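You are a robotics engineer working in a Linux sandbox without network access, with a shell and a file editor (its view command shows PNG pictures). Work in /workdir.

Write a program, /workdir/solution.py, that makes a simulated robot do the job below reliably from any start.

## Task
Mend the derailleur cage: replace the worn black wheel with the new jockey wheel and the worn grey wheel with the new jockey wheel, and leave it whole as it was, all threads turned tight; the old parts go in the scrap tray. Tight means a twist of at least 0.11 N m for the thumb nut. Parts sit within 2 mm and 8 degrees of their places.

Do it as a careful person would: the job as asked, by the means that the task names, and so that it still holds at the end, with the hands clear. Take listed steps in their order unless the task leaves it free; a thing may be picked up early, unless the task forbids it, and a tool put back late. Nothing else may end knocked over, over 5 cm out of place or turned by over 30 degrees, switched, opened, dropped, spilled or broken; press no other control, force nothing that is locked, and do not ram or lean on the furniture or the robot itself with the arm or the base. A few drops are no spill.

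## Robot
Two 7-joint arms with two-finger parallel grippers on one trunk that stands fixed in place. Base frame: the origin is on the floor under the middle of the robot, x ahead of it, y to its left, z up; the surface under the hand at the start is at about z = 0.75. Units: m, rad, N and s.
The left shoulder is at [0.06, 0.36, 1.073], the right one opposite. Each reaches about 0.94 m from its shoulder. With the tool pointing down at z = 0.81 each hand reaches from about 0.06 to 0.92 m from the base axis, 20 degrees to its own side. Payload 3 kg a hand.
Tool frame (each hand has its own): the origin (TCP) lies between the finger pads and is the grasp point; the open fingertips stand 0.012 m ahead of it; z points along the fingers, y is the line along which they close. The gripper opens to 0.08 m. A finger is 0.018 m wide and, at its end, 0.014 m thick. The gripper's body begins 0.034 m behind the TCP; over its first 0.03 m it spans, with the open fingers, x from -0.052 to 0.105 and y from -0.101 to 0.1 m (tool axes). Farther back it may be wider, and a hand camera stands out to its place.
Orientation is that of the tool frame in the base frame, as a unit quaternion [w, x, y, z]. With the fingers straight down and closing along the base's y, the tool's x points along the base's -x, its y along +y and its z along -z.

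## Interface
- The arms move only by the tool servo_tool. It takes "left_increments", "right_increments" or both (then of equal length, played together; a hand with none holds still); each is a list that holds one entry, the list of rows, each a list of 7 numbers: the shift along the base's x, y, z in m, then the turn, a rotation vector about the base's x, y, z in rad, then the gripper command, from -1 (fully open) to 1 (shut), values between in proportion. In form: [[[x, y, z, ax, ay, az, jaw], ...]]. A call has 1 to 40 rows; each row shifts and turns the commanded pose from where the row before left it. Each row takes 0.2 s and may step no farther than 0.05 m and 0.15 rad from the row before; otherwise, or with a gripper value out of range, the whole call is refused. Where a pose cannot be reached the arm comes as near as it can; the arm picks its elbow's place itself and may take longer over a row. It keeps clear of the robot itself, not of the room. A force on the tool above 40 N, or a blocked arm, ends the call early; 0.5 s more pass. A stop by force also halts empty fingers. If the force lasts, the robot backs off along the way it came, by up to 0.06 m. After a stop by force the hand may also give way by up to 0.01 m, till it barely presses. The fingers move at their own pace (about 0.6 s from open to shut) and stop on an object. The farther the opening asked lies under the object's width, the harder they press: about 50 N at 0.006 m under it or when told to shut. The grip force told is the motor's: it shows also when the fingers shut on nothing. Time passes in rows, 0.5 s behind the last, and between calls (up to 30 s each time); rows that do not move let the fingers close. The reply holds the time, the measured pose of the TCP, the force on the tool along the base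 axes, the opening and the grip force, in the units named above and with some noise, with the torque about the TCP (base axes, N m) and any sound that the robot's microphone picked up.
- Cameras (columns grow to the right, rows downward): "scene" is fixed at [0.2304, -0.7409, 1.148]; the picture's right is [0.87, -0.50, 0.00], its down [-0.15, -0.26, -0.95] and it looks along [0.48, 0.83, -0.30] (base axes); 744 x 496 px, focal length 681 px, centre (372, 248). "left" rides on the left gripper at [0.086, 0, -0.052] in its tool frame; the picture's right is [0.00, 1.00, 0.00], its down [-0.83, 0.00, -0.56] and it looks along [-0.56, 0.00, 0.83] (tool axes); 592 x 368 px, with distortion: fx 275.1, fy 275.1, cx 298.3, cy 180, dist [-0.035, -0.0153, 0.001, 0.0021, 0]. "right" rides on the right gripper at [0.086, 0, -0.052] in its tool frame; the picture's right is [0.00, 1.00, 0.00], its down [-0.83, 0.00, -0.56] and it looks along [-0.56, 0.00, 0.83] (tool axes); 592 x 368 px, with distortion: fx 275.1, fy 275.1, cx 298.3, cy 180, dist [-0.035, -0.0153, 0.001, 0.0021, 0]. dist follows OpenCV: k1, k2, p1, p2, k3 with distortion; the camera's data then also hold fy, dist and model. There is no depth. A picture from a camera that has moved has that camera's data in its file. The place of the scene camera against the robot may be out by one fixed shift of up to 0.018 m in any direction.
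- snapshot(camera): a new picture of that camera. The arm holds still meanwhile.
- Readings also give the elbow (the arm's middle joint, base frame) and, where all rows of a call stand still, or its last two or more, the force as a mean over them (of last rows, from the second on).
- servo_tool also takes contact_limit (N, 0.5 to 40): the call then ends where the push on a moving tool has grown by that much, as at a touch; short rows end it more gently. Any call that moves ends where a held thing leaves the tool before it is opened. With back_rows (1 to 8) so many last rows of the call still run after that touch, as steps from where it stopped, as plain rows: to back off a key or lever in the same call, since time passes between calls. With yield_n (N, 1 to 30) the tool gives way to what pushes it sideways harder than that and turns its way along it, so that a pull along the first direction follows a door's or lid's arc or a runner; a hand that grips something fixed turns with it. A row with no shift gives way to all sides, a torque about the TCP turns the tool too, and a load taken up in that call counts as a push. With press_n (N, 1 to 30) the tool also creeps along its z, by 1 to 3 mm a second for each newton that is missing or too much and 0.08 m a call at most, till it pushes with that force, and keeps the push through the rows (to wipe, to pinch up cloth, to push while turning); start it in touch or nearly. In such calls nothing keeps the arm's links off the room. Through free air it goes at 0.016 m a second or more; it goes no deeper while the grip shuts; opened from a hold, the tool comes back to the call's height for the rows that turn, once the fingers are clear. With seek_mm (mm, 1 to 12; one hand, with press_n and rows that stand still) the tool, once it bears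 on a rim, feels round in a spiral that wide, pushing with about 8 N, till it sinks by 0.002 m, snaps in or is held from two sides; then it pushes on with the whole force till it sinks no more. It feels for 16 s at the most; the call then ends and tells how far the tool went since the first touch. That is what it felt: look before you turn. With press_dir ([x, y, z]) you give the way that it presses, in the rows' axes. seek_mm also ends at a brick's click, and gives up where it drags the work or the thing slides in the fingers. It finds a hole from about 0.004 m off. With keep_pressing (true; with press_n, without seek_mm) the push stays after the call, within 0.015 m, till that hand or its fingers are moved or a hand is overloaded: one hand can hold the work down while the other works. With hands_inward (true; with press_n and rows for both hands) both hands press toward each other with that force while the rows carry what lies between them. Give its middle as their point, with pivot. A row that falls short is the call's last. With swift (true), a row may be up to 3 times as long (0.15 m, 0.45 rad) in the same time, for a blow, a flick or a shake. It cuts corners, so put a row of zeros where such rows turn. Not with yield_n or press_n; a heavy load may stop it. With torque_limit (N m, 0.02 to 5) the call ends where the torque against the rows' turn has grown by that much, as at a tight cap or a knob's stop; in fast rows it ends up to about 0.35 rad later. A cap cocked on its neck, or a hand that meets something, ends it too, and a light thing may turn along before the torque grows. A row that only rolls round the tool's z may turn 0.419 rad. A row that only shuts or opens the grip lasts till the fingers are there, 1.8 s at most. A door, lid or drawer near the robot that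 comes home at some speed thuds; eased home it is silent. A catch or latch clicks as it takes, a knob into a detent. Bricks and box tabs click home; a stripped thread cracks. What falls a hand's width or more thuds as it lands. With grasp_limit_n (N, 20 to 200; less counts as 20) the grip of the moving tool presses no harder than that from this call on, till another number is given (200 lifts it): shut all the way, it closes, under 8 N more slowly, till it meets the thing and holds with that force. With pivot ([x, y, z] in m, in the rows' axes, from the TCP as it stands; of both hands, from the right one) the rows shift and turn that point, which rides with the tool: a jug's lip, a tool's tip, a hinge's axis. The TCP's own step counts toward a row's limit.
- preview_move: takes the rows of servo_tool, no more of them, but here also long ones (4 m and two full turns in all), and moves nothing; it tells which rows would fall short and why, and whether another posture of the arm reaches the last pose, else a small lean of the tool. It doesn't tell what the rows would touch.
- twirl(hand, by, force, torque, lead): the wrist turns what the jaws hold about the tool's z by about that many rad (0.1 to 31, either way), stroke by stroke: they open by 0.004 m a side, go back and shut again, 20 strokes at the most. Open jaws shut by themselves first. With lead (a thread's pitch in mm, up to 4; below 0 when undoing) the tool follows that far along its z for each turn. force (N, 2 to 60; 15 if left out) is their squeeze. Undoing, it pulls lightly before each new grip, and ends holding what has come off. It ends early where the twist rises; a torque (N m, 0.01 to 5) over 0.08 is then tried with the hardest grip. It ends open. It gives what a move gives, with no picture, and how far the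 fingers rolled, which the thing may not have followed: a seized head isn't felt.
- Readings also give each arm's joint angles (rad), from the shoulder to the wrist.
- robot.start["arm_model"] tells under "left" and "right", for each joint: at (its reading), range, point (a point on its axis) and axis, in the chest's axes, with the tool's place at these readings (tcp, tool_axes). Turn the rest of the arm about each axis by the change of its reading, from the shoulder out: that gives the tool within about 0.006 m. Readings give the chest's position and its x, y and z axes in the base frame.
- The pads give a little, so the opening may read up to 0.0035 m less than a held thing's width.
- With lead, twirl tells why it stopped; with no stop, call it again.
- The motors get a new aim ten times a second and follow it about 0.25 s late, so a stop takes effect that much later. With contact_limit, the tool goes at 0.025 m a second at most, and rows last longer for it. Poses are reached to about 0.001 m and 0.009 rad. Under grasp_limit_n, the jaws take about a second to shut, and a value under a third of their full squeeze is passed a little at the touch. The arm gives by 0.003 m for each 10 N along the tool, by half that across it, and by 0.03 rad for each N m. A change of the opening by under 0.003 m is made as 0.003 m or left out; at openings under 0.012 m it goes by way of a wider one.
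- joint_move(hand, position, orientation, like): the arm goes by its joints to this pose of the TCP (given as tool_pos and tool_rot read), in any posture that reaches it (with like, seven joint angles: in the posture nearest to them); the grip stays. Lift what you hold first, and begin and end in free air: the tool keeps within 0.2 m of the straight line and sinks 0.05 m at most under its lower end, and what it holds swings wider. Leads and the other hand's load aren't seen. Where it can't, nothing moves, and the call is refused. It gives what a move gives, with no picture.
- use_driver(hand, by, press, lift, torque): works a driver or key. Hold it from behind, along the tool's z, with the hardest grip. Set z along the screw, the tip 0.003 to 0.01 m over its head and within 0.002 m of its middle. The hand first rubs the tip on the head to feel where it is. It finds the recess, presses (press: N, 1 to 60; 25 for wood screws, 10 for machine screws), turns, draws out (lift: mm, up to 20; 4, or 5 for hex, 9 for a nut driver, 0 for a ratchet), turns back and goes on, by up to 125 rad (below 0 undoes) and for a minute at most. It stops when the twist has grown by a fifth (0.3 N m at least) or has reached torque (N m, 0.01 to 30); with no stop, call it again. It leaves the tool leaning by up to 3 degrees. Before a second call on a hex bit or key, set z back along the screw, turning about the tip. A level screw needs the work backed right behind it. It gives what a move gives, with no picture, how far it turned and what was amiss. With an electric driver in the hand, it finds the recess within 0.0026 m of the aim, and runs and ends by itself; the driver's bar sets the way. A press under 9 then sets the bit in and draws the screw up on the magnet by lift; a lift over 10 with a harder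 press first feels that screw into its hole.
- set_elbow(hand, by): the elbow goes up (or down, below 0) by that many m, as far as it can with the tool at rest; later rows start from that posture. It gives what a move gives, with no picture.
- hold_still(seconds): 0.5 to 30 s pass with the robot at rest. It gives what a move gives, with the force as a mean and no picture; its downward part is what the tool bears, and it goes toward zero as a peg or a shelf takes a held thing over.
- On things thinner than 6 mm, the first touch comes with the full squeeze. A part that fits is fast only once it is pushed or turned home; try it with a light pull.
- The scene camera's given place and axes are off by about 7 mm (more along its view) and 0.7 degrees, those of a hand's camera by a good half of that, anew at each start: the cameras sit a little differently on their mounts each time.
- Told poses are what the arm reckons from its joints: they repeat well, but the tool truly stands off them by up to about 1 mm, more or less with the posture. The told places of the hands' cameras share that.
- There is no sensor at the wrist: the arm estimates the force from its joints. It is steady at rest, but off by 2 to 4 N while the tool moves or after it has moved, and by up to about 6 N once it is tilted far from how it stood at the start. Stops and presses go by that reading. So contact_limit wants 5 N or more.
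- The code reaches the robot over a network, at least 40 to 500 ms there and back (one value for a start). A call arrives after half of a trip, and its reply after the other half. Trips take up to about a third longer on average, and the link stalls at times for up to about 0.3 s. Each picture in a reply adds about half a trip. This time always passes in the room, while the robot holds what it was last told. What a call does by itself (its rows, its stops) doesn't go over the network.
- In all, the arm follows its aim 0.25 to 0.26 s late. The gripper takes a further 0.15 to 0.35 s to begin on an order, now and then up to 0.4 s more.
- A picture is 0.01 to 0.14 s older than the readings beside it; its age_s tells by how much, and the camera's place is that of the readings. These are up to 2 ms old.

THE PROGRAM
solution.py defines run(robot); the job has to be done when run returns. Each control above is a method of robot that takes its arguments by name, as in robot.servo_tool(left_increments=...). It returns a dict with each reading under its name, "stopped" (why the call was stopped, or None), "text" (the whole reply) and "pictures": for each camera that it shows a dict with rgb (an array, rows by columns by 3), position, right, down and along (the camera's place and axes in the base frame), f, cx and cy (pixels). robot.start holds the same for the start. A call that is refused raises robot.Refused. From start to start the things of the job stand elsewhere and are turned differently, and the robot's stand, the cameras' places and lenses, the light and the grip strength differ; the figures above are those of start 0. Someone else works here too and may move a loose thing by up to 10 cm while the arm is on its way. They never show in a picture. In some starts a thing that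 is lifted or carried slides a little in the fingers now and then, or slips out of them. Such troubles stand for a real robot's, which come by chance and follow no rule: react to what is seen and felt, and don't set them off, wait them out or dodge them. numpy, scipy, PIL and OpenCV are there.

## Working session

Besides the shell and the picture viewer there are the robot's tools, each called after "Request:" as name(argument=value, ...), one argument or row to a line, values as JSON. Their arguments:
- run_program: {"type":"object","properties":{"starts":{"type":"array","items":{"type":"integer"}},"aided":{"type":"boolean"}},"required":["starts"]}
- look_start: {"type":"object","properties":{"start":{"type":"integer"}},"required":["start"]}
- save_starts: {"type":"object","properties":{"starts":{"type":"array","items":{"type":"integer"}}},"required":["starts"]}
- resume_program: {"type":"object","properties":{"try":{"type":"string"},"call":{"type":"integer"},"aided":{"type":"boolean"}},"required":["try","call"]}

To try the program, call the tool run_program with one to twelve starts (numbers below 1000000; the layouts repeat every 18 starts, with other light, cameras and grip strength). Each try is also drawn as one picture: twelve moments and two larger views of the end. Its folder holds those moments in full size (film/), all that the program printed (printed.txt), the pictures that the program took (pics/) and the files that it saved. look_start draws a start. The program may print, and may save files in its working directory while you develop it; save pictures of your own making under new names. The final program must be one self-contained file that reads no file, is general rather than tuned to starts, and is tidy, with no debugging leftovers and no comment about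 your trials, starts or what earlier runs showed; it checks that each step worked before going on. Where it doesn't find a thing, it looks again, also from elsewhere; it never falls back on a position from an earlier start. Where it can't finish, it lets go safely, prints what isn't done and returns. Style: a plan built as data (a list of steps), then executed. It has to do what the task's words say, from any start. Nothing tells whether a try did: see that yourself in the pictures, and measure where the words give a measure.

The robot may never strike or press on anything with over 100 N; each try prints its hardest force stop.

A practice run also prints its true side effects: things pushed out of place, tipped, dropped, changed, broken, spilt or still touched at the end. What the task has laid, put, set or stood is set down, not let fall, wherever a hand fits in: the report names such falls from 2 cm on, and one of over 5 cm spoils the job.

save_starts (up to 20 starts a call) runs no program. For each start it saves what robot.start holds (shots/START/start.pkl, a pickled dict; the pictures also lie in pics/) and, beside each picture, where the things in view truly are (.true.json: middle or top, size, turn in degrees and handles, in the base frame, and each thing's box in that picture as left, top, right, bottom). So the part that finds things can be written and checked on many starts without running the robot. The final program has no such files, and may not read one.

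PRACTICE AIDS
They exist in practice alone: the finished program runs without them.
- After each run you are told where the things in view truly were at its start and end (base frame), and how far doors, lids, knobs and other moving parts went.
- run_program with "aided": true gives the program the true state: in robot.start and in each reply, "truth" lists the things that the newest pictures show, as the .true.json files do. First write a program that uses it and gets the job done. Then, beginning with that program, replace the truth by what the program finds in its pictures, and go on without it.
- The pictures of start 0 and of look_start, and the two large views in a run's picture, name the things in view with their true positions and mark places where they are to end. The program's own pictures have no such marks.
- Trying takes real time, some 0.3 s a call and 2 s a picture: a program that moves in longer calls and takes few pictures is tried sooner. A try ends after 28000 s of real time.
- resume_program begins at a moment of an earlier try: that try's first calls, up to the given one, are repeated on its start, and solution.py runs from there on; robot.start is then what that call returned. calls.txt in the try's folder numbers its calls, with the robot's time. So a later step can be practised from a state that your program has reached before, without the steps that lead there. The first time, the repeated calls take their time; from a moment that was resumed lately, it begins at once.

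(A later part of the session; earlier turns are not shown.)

```bash
cd /workdir && sed -n 1,420p solution.py
```

```text
"""Mends a derailleur cage: nuts and plate off, worn wheels out, new wheels in, plate and nuts back on.

Things are found by fitting their edges in the pictures of the hand cameras, and are looked at again
before every touch. Units are m, rad and N. A thing's own frame has its origin at the middle of its foot.
"""
from dataclasses import dataclass
from typing import NamedTuple

import cv2
import numpy as np
from numpy.linalg import inv, norm
from scipy.spatial.transform import Rotation

TABLE = 0.75


class Hitch(Exception):
    """A step did not work out; it may be tried again."""


# ---------------------------------------------------------------- poses

def pose(position=(0, 0, 0), turn=(0, 0, 0)):
    """A 4 x 4 pose from a position and a rotation vector."""
    m = np.eye(4)
    m[:3, :3] = cv2.Rodrigues(np.array(turn, float))[0]
    m[:3, 3] = position
    return m


def level(x, y, z, yaw=0.0):
    return pose((x, y, z), (0, 0, yaw))


def at_height(m, z):
    return pose((0, 0, z - m[2, 3])) @ m


def raised(m, dz):
    return pose((0, 0, dz)) @ m


def turned_about(point, turn, m):
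    return pose(point, turn) @ pose(-point) @ m


def yaw_of(m):
    return float(np.arctan2(-m[0, 1], m[1, 1]))


def tilt_of(m):
    return float(np.arccos(min(1.0, abs(m[2, 2]))))


def turn_of(m):
    return Rotation.from_matrix(m[:3, :3]).as_rotvec()


def carry(m, points):
    return np.asarray(points, float) @ m[:3, :3].T + m[:3, 3]


def apart(a, b):
    """The level distance between two poses."""
    return float(norm(a[:2, 3] - b[:2, 3]))


def wrap(angle, period=2 * np.pi):
    return (angle + period / 2) % period - period / 2


def grid(xs, ys, zs):
    return np.array([(x, y, z) for x in xs for y in ys for z in zs], float)


# ---------------------------------------------------------------- shapes

def contour(corners, step):
    """Rows (x, y, normal x, normal y) at even steps along a closed anticlockwise line."""
    line = np.vstack([corners, corners[:1]])
    length = np.r_[0, np.cumsum(norm(np.diff(line, axis=0), axis=1))]
    at = np.linspace(0, length[-1], max(10, int(length[-1] / step)), endpoint=False)
    points = np.c_[np.interp(at, length, line[:, 0]), np.interp(at, length, line[:, 1])]
    along = np.roll(points, -1, 0) - np.roll(points, 1, 0)
    return np.c_[points, along[:, ::-1] * (1, -1) / norm(along, axis=1, keepdims=True)]


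def arc(radius, x=0.0, y=0.0, begin=0.0, end=2 * np.pi):
    angle = np.linspace(begin, end, 221)
    return np.c_[x + radius * np.cos(angle), y + radius * np.sin(angle)]


def circle(radius, x=0.0):
    return contour(arc(radius, x), 0.0012)


def rectangle(length, width, corner):
    x, y = length / 2 - corner, width / 2 - corner
    half = np.vstack([arc(corner, x, y, 0, np.pi / 2), arc(corner, -x, y, np.pi / 2, np.pi)])
    return contour(np.vstack([half, -half]), 0.004)


def cog(root, tip, sharpness):
    phase = np.abs(wrap(np.linspace(0, 2 * TEETH, 221), 2))
    return contour(arc(root + (tip - root) * phase ** sharpness), 0.0015)


def bone():
    half = np.vstack([arc(0.0135, STUD, 0, -np.pi / 2, np.pi / 2), arc(0.062, 0, 0.06975, -1.147, -1.995)])
    return contour(np.vstack([half, -half]), 0.002)


def rim(line, z, tint=(0, 0, 0), side=0):
    """Edge points: position, normal, the side they show on (1 near, -1 far), the colour step to the inside."""
    one = np.ones((len(line), 1))
    return np.hstack([line[:, :2], one * z, line[:, 2:], one * 0, one * side, one * tint])


def silhouette(line, foot, top, tint=(0, 0, 0)):
    return np.vstack([rim(line, foot, tint, 1), rim(line, top, tint, -1)])


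def disc(u, v, radius, top):
    return u, v, radius, radius, radius, top


def outside(solids, points):
    """The level distance of points (n x 1 x 3 or n x k x 3) from k upright rounded boxes."""
    x, y, yaw, half_u, half_v, corner, _ = solids.T
    dx, dy = points[..., 0] - x, points[..., 1] - y
    u = np.abs(dx * np.cos(yaw) + dy * np.sin(yaw)) - half_u + corner
    v = np.abs(dy * np.cos(yaw) - dx * np.sin(yaw)) - half_v + corner
    return np.hypot(np.maximum(u, 0), np.maximum(v, 0)) + np.minimum(np.maximum(u, v), 0) - corner


# ---------------------------------------------------------------- the things of the job

TOP = (0, 0, 0, 9, 9, 0, TABLE)     # the table as a solid
STUD = 0.037                # the studs stand this far from the middle of the cage
STUD_TOP = 0.077
WHEEL_SEAT, PLATE_SEAT, NUT_SEAT = 0.0558, 0.0652, 0.0677
NUT_FREE = 0.073            # a nut's foot where it rests on the plain tip of its stud
PITCH = 0.0008
TEETH = 11
ASKEW = 0.12                # a part that is tilted by more does not lie flat

COLOURS = {                 # ranges of log(red / green) and of log(green / blue)
    "green": ((-3.0, -0.17), (-0.05, 0.7)),
    "red": ((0.45, 4.0), (-0.4, 0.35)),
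    "wood": ((0.1, 0.45), (0.15, 0.7)),
    "brass": ((-0.05, 0.7), (0.65, 4.0)),
    "drab": ((-0.17, 0.42), (-0.5, 0.62)),
}
GREENER, REDDER, WARMER = (-1, 1, 0), (1, -1, 0), (0.7, 0, -0.7)


@dataclass(eq=False)
class Kind:
    outline: np.ndarray     # as seen from above
    face: float             # the height at which that outline is sought
    colour: str
    edges: np.ndarray
    period: float           # the least turn that maps it onto itself; 0 if it is round
    solids: list            # (u, v, half length, half width, corner radius, top)
    sure: float             # the share of its edges that a picture must bear out
    plain: float = 0.0      # that share times the fit's firmness, for it to be told from all else on the table
    mark: tuple = None      # a colour and points that show it, to tell one end from the other
    width: float = 0.0      # between the fingers; 0 for what is not picked up
    depth: float = 0.0      # how far the fingertips reach below its middle in a grip

    @property
    def middle(self):
        return 0, 0, self.solids[0][-1] / 2

    @property
    def radius(self):
        return float(norm(self.outline[:, :2], axis=1).max())

    @property
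    def sole(self):
        """Points under its rim and half way in."""
        points = rim(self.outline[::3], 0)[:, :3]
        return np.vstack([points, points / 2])

    @property
    def skin(self):
        """Points that show its colour."""
        return np.vstack([rim(self.outline * 0.75, self.face), rim(self.outline * 0.9, 0.7 * self.face)])[:, :3]

    def solids_at(self, m):
        return [(*carry(m, (u, v, 0))[:2], yaw_of(m), half_u, half_v, corner, m[2, 3] + top)
                for u, v, half_u, half_v, corner, top in self.solids]


def plate_edges(z):
    return np.vstack([rim(bone(), z)] + [rim(circle(0.0022, u), z) for u in (-0.014, 0, 0.014)])


def wheel_kind(teeth, colour, tint):
    edges = np.vstack([silhouette(teeth, 0.0037, 0.0059, tint), rim(circle(0.0103), 0.0094, np.negative(tint)),
                       rim(circle(0.0043), 0.0094)])
    return Kind(teeth, 0.005, colour, edges, 2 * np.pi / TEETH, [disc(0, 0, 0.0243, 0.0094)],
                sure=0.63, width=0.048, depth=0.0077)


BASE, SLAB, RIM = rectangle(0.15, 0.12, 0.001), rectangle(0.1995, 0.2495, 0.001), rectangle(0.1497, 0.1093, 0.009)
CAGE = Kind(
    BASE, 0.011, "green", np.vstack([silhouette(BASE, 0.0035, 0.014, GREENER), plate_edges(WHEEL_SEAT)]), np.pi,
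    [(0, 0, 0.075, 0.06, 0, 0.014), (0, 0, 0.0505, 0.0135, 0.0135, WHEEL_SEAT), disc(0.047, 0.043, 0.013, 0.044),
     disc(-STUD, 0, 0.003, STUD_TOP), disc(STUD, 0, 0.003, STUD_TOP)],
    sure=0.55, plain=85, mark=("green", grid((-0.052, -0.047, -0.042), (-0.048, -0.043, -0.038), (0.014,))))
BOARD = Kind(
    SLAB, 0.006, "wood", silhouette(SLAB, 0.0008, 0.0086, WARMER), np.pi,
    [(0, 0, 0.1, 0.125, 0, 0.009)] + [(u, -0.052, 0.0025, 0.015, 0, 0.021) for u in (-0.0265, 0.0265)]
    + [disc(u, v, 0.007, top) for u in (-0.046, 0.046) for v, top in ((0.008, 0.023), (0.084, 0.0165))],
    sure=0.8, plain=45,
    mark=("red", np.vstack([rim(circle(0.017, u), 0.022)[:, :3] + (0, 0.084, 0) for u in (-0.046, 0.046)])))
TRAY = Kind(
    RIM, 0.016, "red", silhouette(RIM, 0.0015, 0.0273, REDDER), np.pi,
    [(0, 0, 0.075, 0.055, 0, 0.004)] + [(u, 0, 0.002, 0.055, 0, 0.028) for u in (-0.073, 0.073)]
    + [(0, v, 0.075, 0.002, 0, 0.028) for v in (-0.053, 0.053)], sure=0.7, plain=15)
PLATE = Kind(
    bone(), 0.0025, "drab", np.vstack([plate_edges(0.0025), rim(bone(), 0.0, side=1)]), np.pi,
    [(0, 0, 0.0505, 0.0135, 0.0135, 0.0025)], sure=0.65, width=0.017, depth=0.0068)
NUT = Kind(
    circle(0.0087), 0.01, "brass",
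    np.vstack([rim(circle(0.0087), 0.01), rim(circle(0.0087), 0.0, side=1), rim(circle(0.0027), 0.01)]),
    0.0, [disc(0, 0, 0.009, 0.01)], sure=0.7, width=0.017, depth=0.0028)
NEW_WHEEL = wheel_kind(cog(0.0186, 0.0253, 1.8), "red", REDDER)
WORN_WHEEL = wheel_kind(cog(0.0183, 0.0244, 3.7), "drab", (0, 0, 0))


class Thing:
    """What is believed of a thing. Its pose is kept against its host: what it lies on, or a hand."""

    def __init__(self, name, kind, host=None, offset=None):
        self.name, self.kind, self.host, self.offset = name, kind, host, offset

    @property
    def pose(self):
        return self.offset if self.host is None else self.host.pose @ self.offset

    @property
    def middle(self):
        return carry(self.pose, self.kind.middle)

    @property
    def askew(self):
        return tilt_of(self.pose) > ASKEW

    @property
    def known(self):
        return self.offset is not None and (not isinstance(self.host, Thing) or self.host.known)

    @property
    def held(self):
        return self.host is not None and not isinstance(self.host, Thing)

    def place(self, where, host):
        self.host, self.offset = host, where if host is None else inv(host.pose) @ where


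# ---------------------------------------------------------------- seeing

class Camera:
    """A hand camera's colour cast and the error of its told place (shift and turn, in its own axes)."""

    def __init__(self, picture):
        logs = np.log(picture["rgb"].reshape(-1, 3) + 4.0)
        self.white = np.exp(np.median(logs - logs[:, 1:2], axis=0))
        self.error = np.zeros(6)
        self.calibrated = False


class View:
    """A picture of a hand camera, with what the fingers and their load hide in it."""

    def __init__(self, picture, camera, tool, opening, load=None):
        self.picture, self.camera, self.tool = picture, camera, tool
        self.told = pose(picture["position"])
        self.told[:3, :3] = Rotation.from_matrix(
            np.array([picture["right"], picture["down"], picture["along"]]).T).as_matrix()
        self.rgb = cv2.GaussianBlur((picture["rgb"] / camera.white).astype(np.float32), (0, 0), 0.7)
        logs = np.log(cv2.GaussianBlur(self.rgb, (0, 0), 0.7) + 3)
        self.chroma = logs[..., :2] - logs[..., 1:]
        self.matt = (picture["rgb"].min(axis=2) < 215).astype(np.float32)
        self.clear = np.ones(self.rgb.shape[:2], np.float32)
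        for side in (-1, 1):
            for corners in (grid((-0.011, 0.011), (-0.001, 0.016), (-0.012, 0.014)),
                            np.vstack([grid((-0.012, 0.012), (0.002, 0.018), (-0.005,)),
                                       grid((-0.014, 0.014), (0.012, 0.04), (-0.04,))])):
                self.cover(carry(tool, (corners + (0, opening / 2, 0)) * (1, side, 1)))
        if load is not None:
            self.cover(carry(load.pose, load.kind.edges[:, :3] + 0.003 * load.kind.edges[:, 3:6]))

    def cover(self, points):
        cv2.fillConvexPoly(self.clear, cv2.convexHull(self.project(points).astype(np.int32)), 0)

    def eye(self, change=0.0):
        error = self.camera.error + change
        return self.told @ pose(error[:3], error[3:])

    def project(self, points, change=0.0):
        eye, picture = self.eye(change), self.picture
        local = (points - eye[:3, 3]) @ eye[:3, :3]
        depth = np.maximum(local[..., 2], 1e-3)
        x, y = local[..., 0] / depth, local[..., 1] / depth
        k1, k2, p1, p2, k3 = picture.get("dist", (0, 0, 0, 0, 0))
        r2 = np.minimum(x * x + y * y, 2.0)
        radial = 1 + r2 * (k1 + r2 * (k2 + r2 * k3))
        u = x * radial + 2 * p1 * x * y + p2 * (r2 + 2 * x * x)
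        v = y * radial + p1 * (r2 + 2 * y * y) + 2 * p2 * x * y
        pixels = np.stack([picture["cx"] + picture["f"] * u, picture["cy"] + picture.get("fy", picture["f"]) * v], -1)
        return np.clip(pixels, -2e3, 2e3)

    @staticmethod
    def sample(image, pixels):
        table = pixels.reshape(len(pixels), -1, 2).astype(np.float32)
        values = cv2.remap(image, table[..., 0], table[..., 1], cv2.INTER_LINEAR)
        return values.reshape(pixels.shape[:-1] + image.shape[2:])

    def painted(self, colour):
        low, high = np.array(COLOURS[colour]).T
        return ((self.chroma > low) & (self.chroma < high)).all(axis=2).astype(np.float32)

    def share(self, colour, points):
        """The share of the points in sight, and free of glare, that show the colour."""
        pixels = self.project(points)
        seen = self.sample(self.clear * self.matt, pixels)
        return float(self.sample(self.painted(colour), pixels) @ seen / max(seen.sum(), 0.2 * len(points)))

    def sweep(self, kind, around, reach, count, by_colour=True):
        """The likeliest poses in the plane of a pose, by the match of outline and colour seen from above."""
        cell = max(0.0006, kind.radius / 36)
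        size, span = int(1.25 * kind.radius / cell) + 4, int(reach / cell) + 1
        axis = np.arange(-size - span, size + span + 1) * cell
        u, v = np.meshgrid(axis, axis)
        pixels = self.project(carry(around, np.stack([u, v, np.full_like(u, kind.face)], -1)))
        seen = cv2.erode(self.sample(self.clear, pixels), np.ones((5, 5), np.uint8))
        logs = cv2.GaussianBlur(np.log(self.sample(self.rgb, pixels) + 20), (0, 0), 1.0)
        slope = cv2.Sobel(logs, -1, 1, 0) + 1j * cv2.Sobel(logs, -1, 0, 1)
        ridge = (slope ** 2).sum(axis=2)
        ridge /= np.abs(ridge) + 0.15
        features = np.dstack([self.sample(self.painted(kind.colour), pixels), ridge.real, ridge.imag])
        features = (features * seen[..., None] * ((1, 1, 1) if by_colour else (0, 3, 3))).astype(np.float32)
        yaws = np.linspace(-0.5, 0.5, 1 + int(kind.period * 12), endpoint=False) * kind.period
        scores = np.array([cv2.matchTemplate(features, stencil(kind, yaw, cell, size), cv2.TM_CCORR) for yaw in yaws])
        best, found = scores.max(axis=0), []
        for _ in range(count):
            row, column = np.unravel_index(best.argmax(), best.shape)
            if best[row, column] < 0.2:
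                break
            yaw = yaws[scores[:, row, column].argmax()]
            found.append(around @ level((column - span) * cell, (row - span) * cell, 0, yaw))
            cv2.circle(best, (int(column), int(row)), size // 2, 0, -1)
        return found

    def in_sight(self, edges, where, solids):
        points, eye = carry(where, edges[:, :3]), self.eye()[:3, 3]
        rays = eye - points
        facing = np.sign((rays * (edges[:, 3:6] @ where[:3, :3].T)).sum(axis=1))
        free = self.sample(cv2.erode(self.clear, np.ones((5, 5), np.uint8), borderValue=0), self.project(points)) > 0.9
        climb = solids[:, 6] - points[:, 2:]
        crossings = points[:, None] + (climb / rays[:, 2:])[..., None] * rays[:, None]
        hidden = ((climb > 0.0015) & (outside(solids, crossings) < 0)).any(axis=1)
        return edges[(edges[:, 6] * facing >= 0) & free & ~hidden]

    def match(self, edges, where, reach):
        """For each edge point: the picture's edge within reach pixels of it, its normal, and the trust in it."""
        points, normals = carry(where, edges[:, :3]), edges[:, 3:6] @ where[:3, :3].T
        pixels = self.project(points)
        along = self.project(points + 1e-4 * np.cross(where[:3, 2], normals)) - pixels
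        along /= norm(along, axis=1, keepdims=True) + 1e-12
        across = along[:, ::-1] * (1, -1)
        across *= np.sign(((self.project(points + 1e-4 * normals) - pixels) * across).sum(axis=1))[:, None]
        steps = np.arange(-reach - 1.5, reach + 1.51, 0.5)
        comb = (pixels[:, None, None] + steps[:, None, None] * across[:, None, None]
                + np.array([[-1.2], [0], [1.2]]) * along[:, None, None])
        profile = self.sample(self.rgb, comb).mean(axis=2)
        rough, tint = reach > 4, edges[:, 7:]
        shades = np.log(profile + 6) if rough else profile
        jump = shades[:, :-2] - shades[:, 2:]
        tinted = tint.any(axis=1)[:, None] | rough
        jump = np.where(tinted, 3 * np.einsum("nsc,nc->ns", jump, tint), norm(jump, axis=2) / 1.7)
        before, peak, after, steps = jump[:, :-2], jump[:, 1:-1], jump[:, 2:], steps[2:-2]
        light = 3.0 if rough else profile.mean(axis=2)[:, 2:-2] + 20
        strength = np.maximum(peak, 0) / light * ((peak >= before) & (peak > after))
        score = strength / (strength + 0.15) * np.exp(-0.5 * (steps / reach) ** 2)
        best = np.arange(len(edges)), score.argmax(axis=1)
        bend = np.minimum(before[best] - 2 * peak[best] + after[best], -1e-6)
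        shift = steps[best[1]] + np.clip(0.25 * (before[best] - after[best]) / bend, -0.25, 0.25)
        trust = np.clip((strength[best] - 0.02) / 0.06, 0, 1)
        return pixels + shift[:, None] * across, across, trust


def stencil(kind, yaw, cell, size):
    """What the sweep's features look like round a thing: its colour inside only, ridges along its edges."""
    turned = level(0, 0, 0, yaw)
    inside = np.zeros((2 * size + 1, 2 * size + 1), np.float32)
    corners = carry(turned, rim(kind.outline, 0)[:, :3])[:, :2] / cell + size
    cv2.fillPoly(inside, [np.round(corners).astype(np.int32)], 1)
    around = cv2.dilate(inside, cv2.getStructuringElement(cv2.MORPH_ELLIPSE, (11, 11))) - inside
    edges = kind.edges[np.abs(kind.edges[:, 2] - kind.face) < 0.001]
    columns, rows = np.round(carry(turned, edges[:, :3])[:, :2] / cell + size).astype(int).T
    ridge = np.zeros(inside.shape, complex)
    np.add.at(ridge, (rows, columns), np.exp(2j * (yaw + np.arctan2(edges[:, 4], edges[:, 3]))) / max(len(edges), 1))
    return np.dstack([inside / inside.sum() - around / around.sum(), ridge.real, ridge.imag]).astype(np.float32)


class Fit(NamedTuple):
    pose: np.ndarray
    camera: np.ndarray      # the change of the camera's error
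    agreement: float        # the share of the edge points in sight that lie on an edge of the picture
    firmness: float         # how many of those pin it down in its weakest direction
    weakest: float          # the agreement of the view that agrees least


def fit(sights, start, spread, reaches):
    """Fits a pose to (view, edges in sight) pairs.
```

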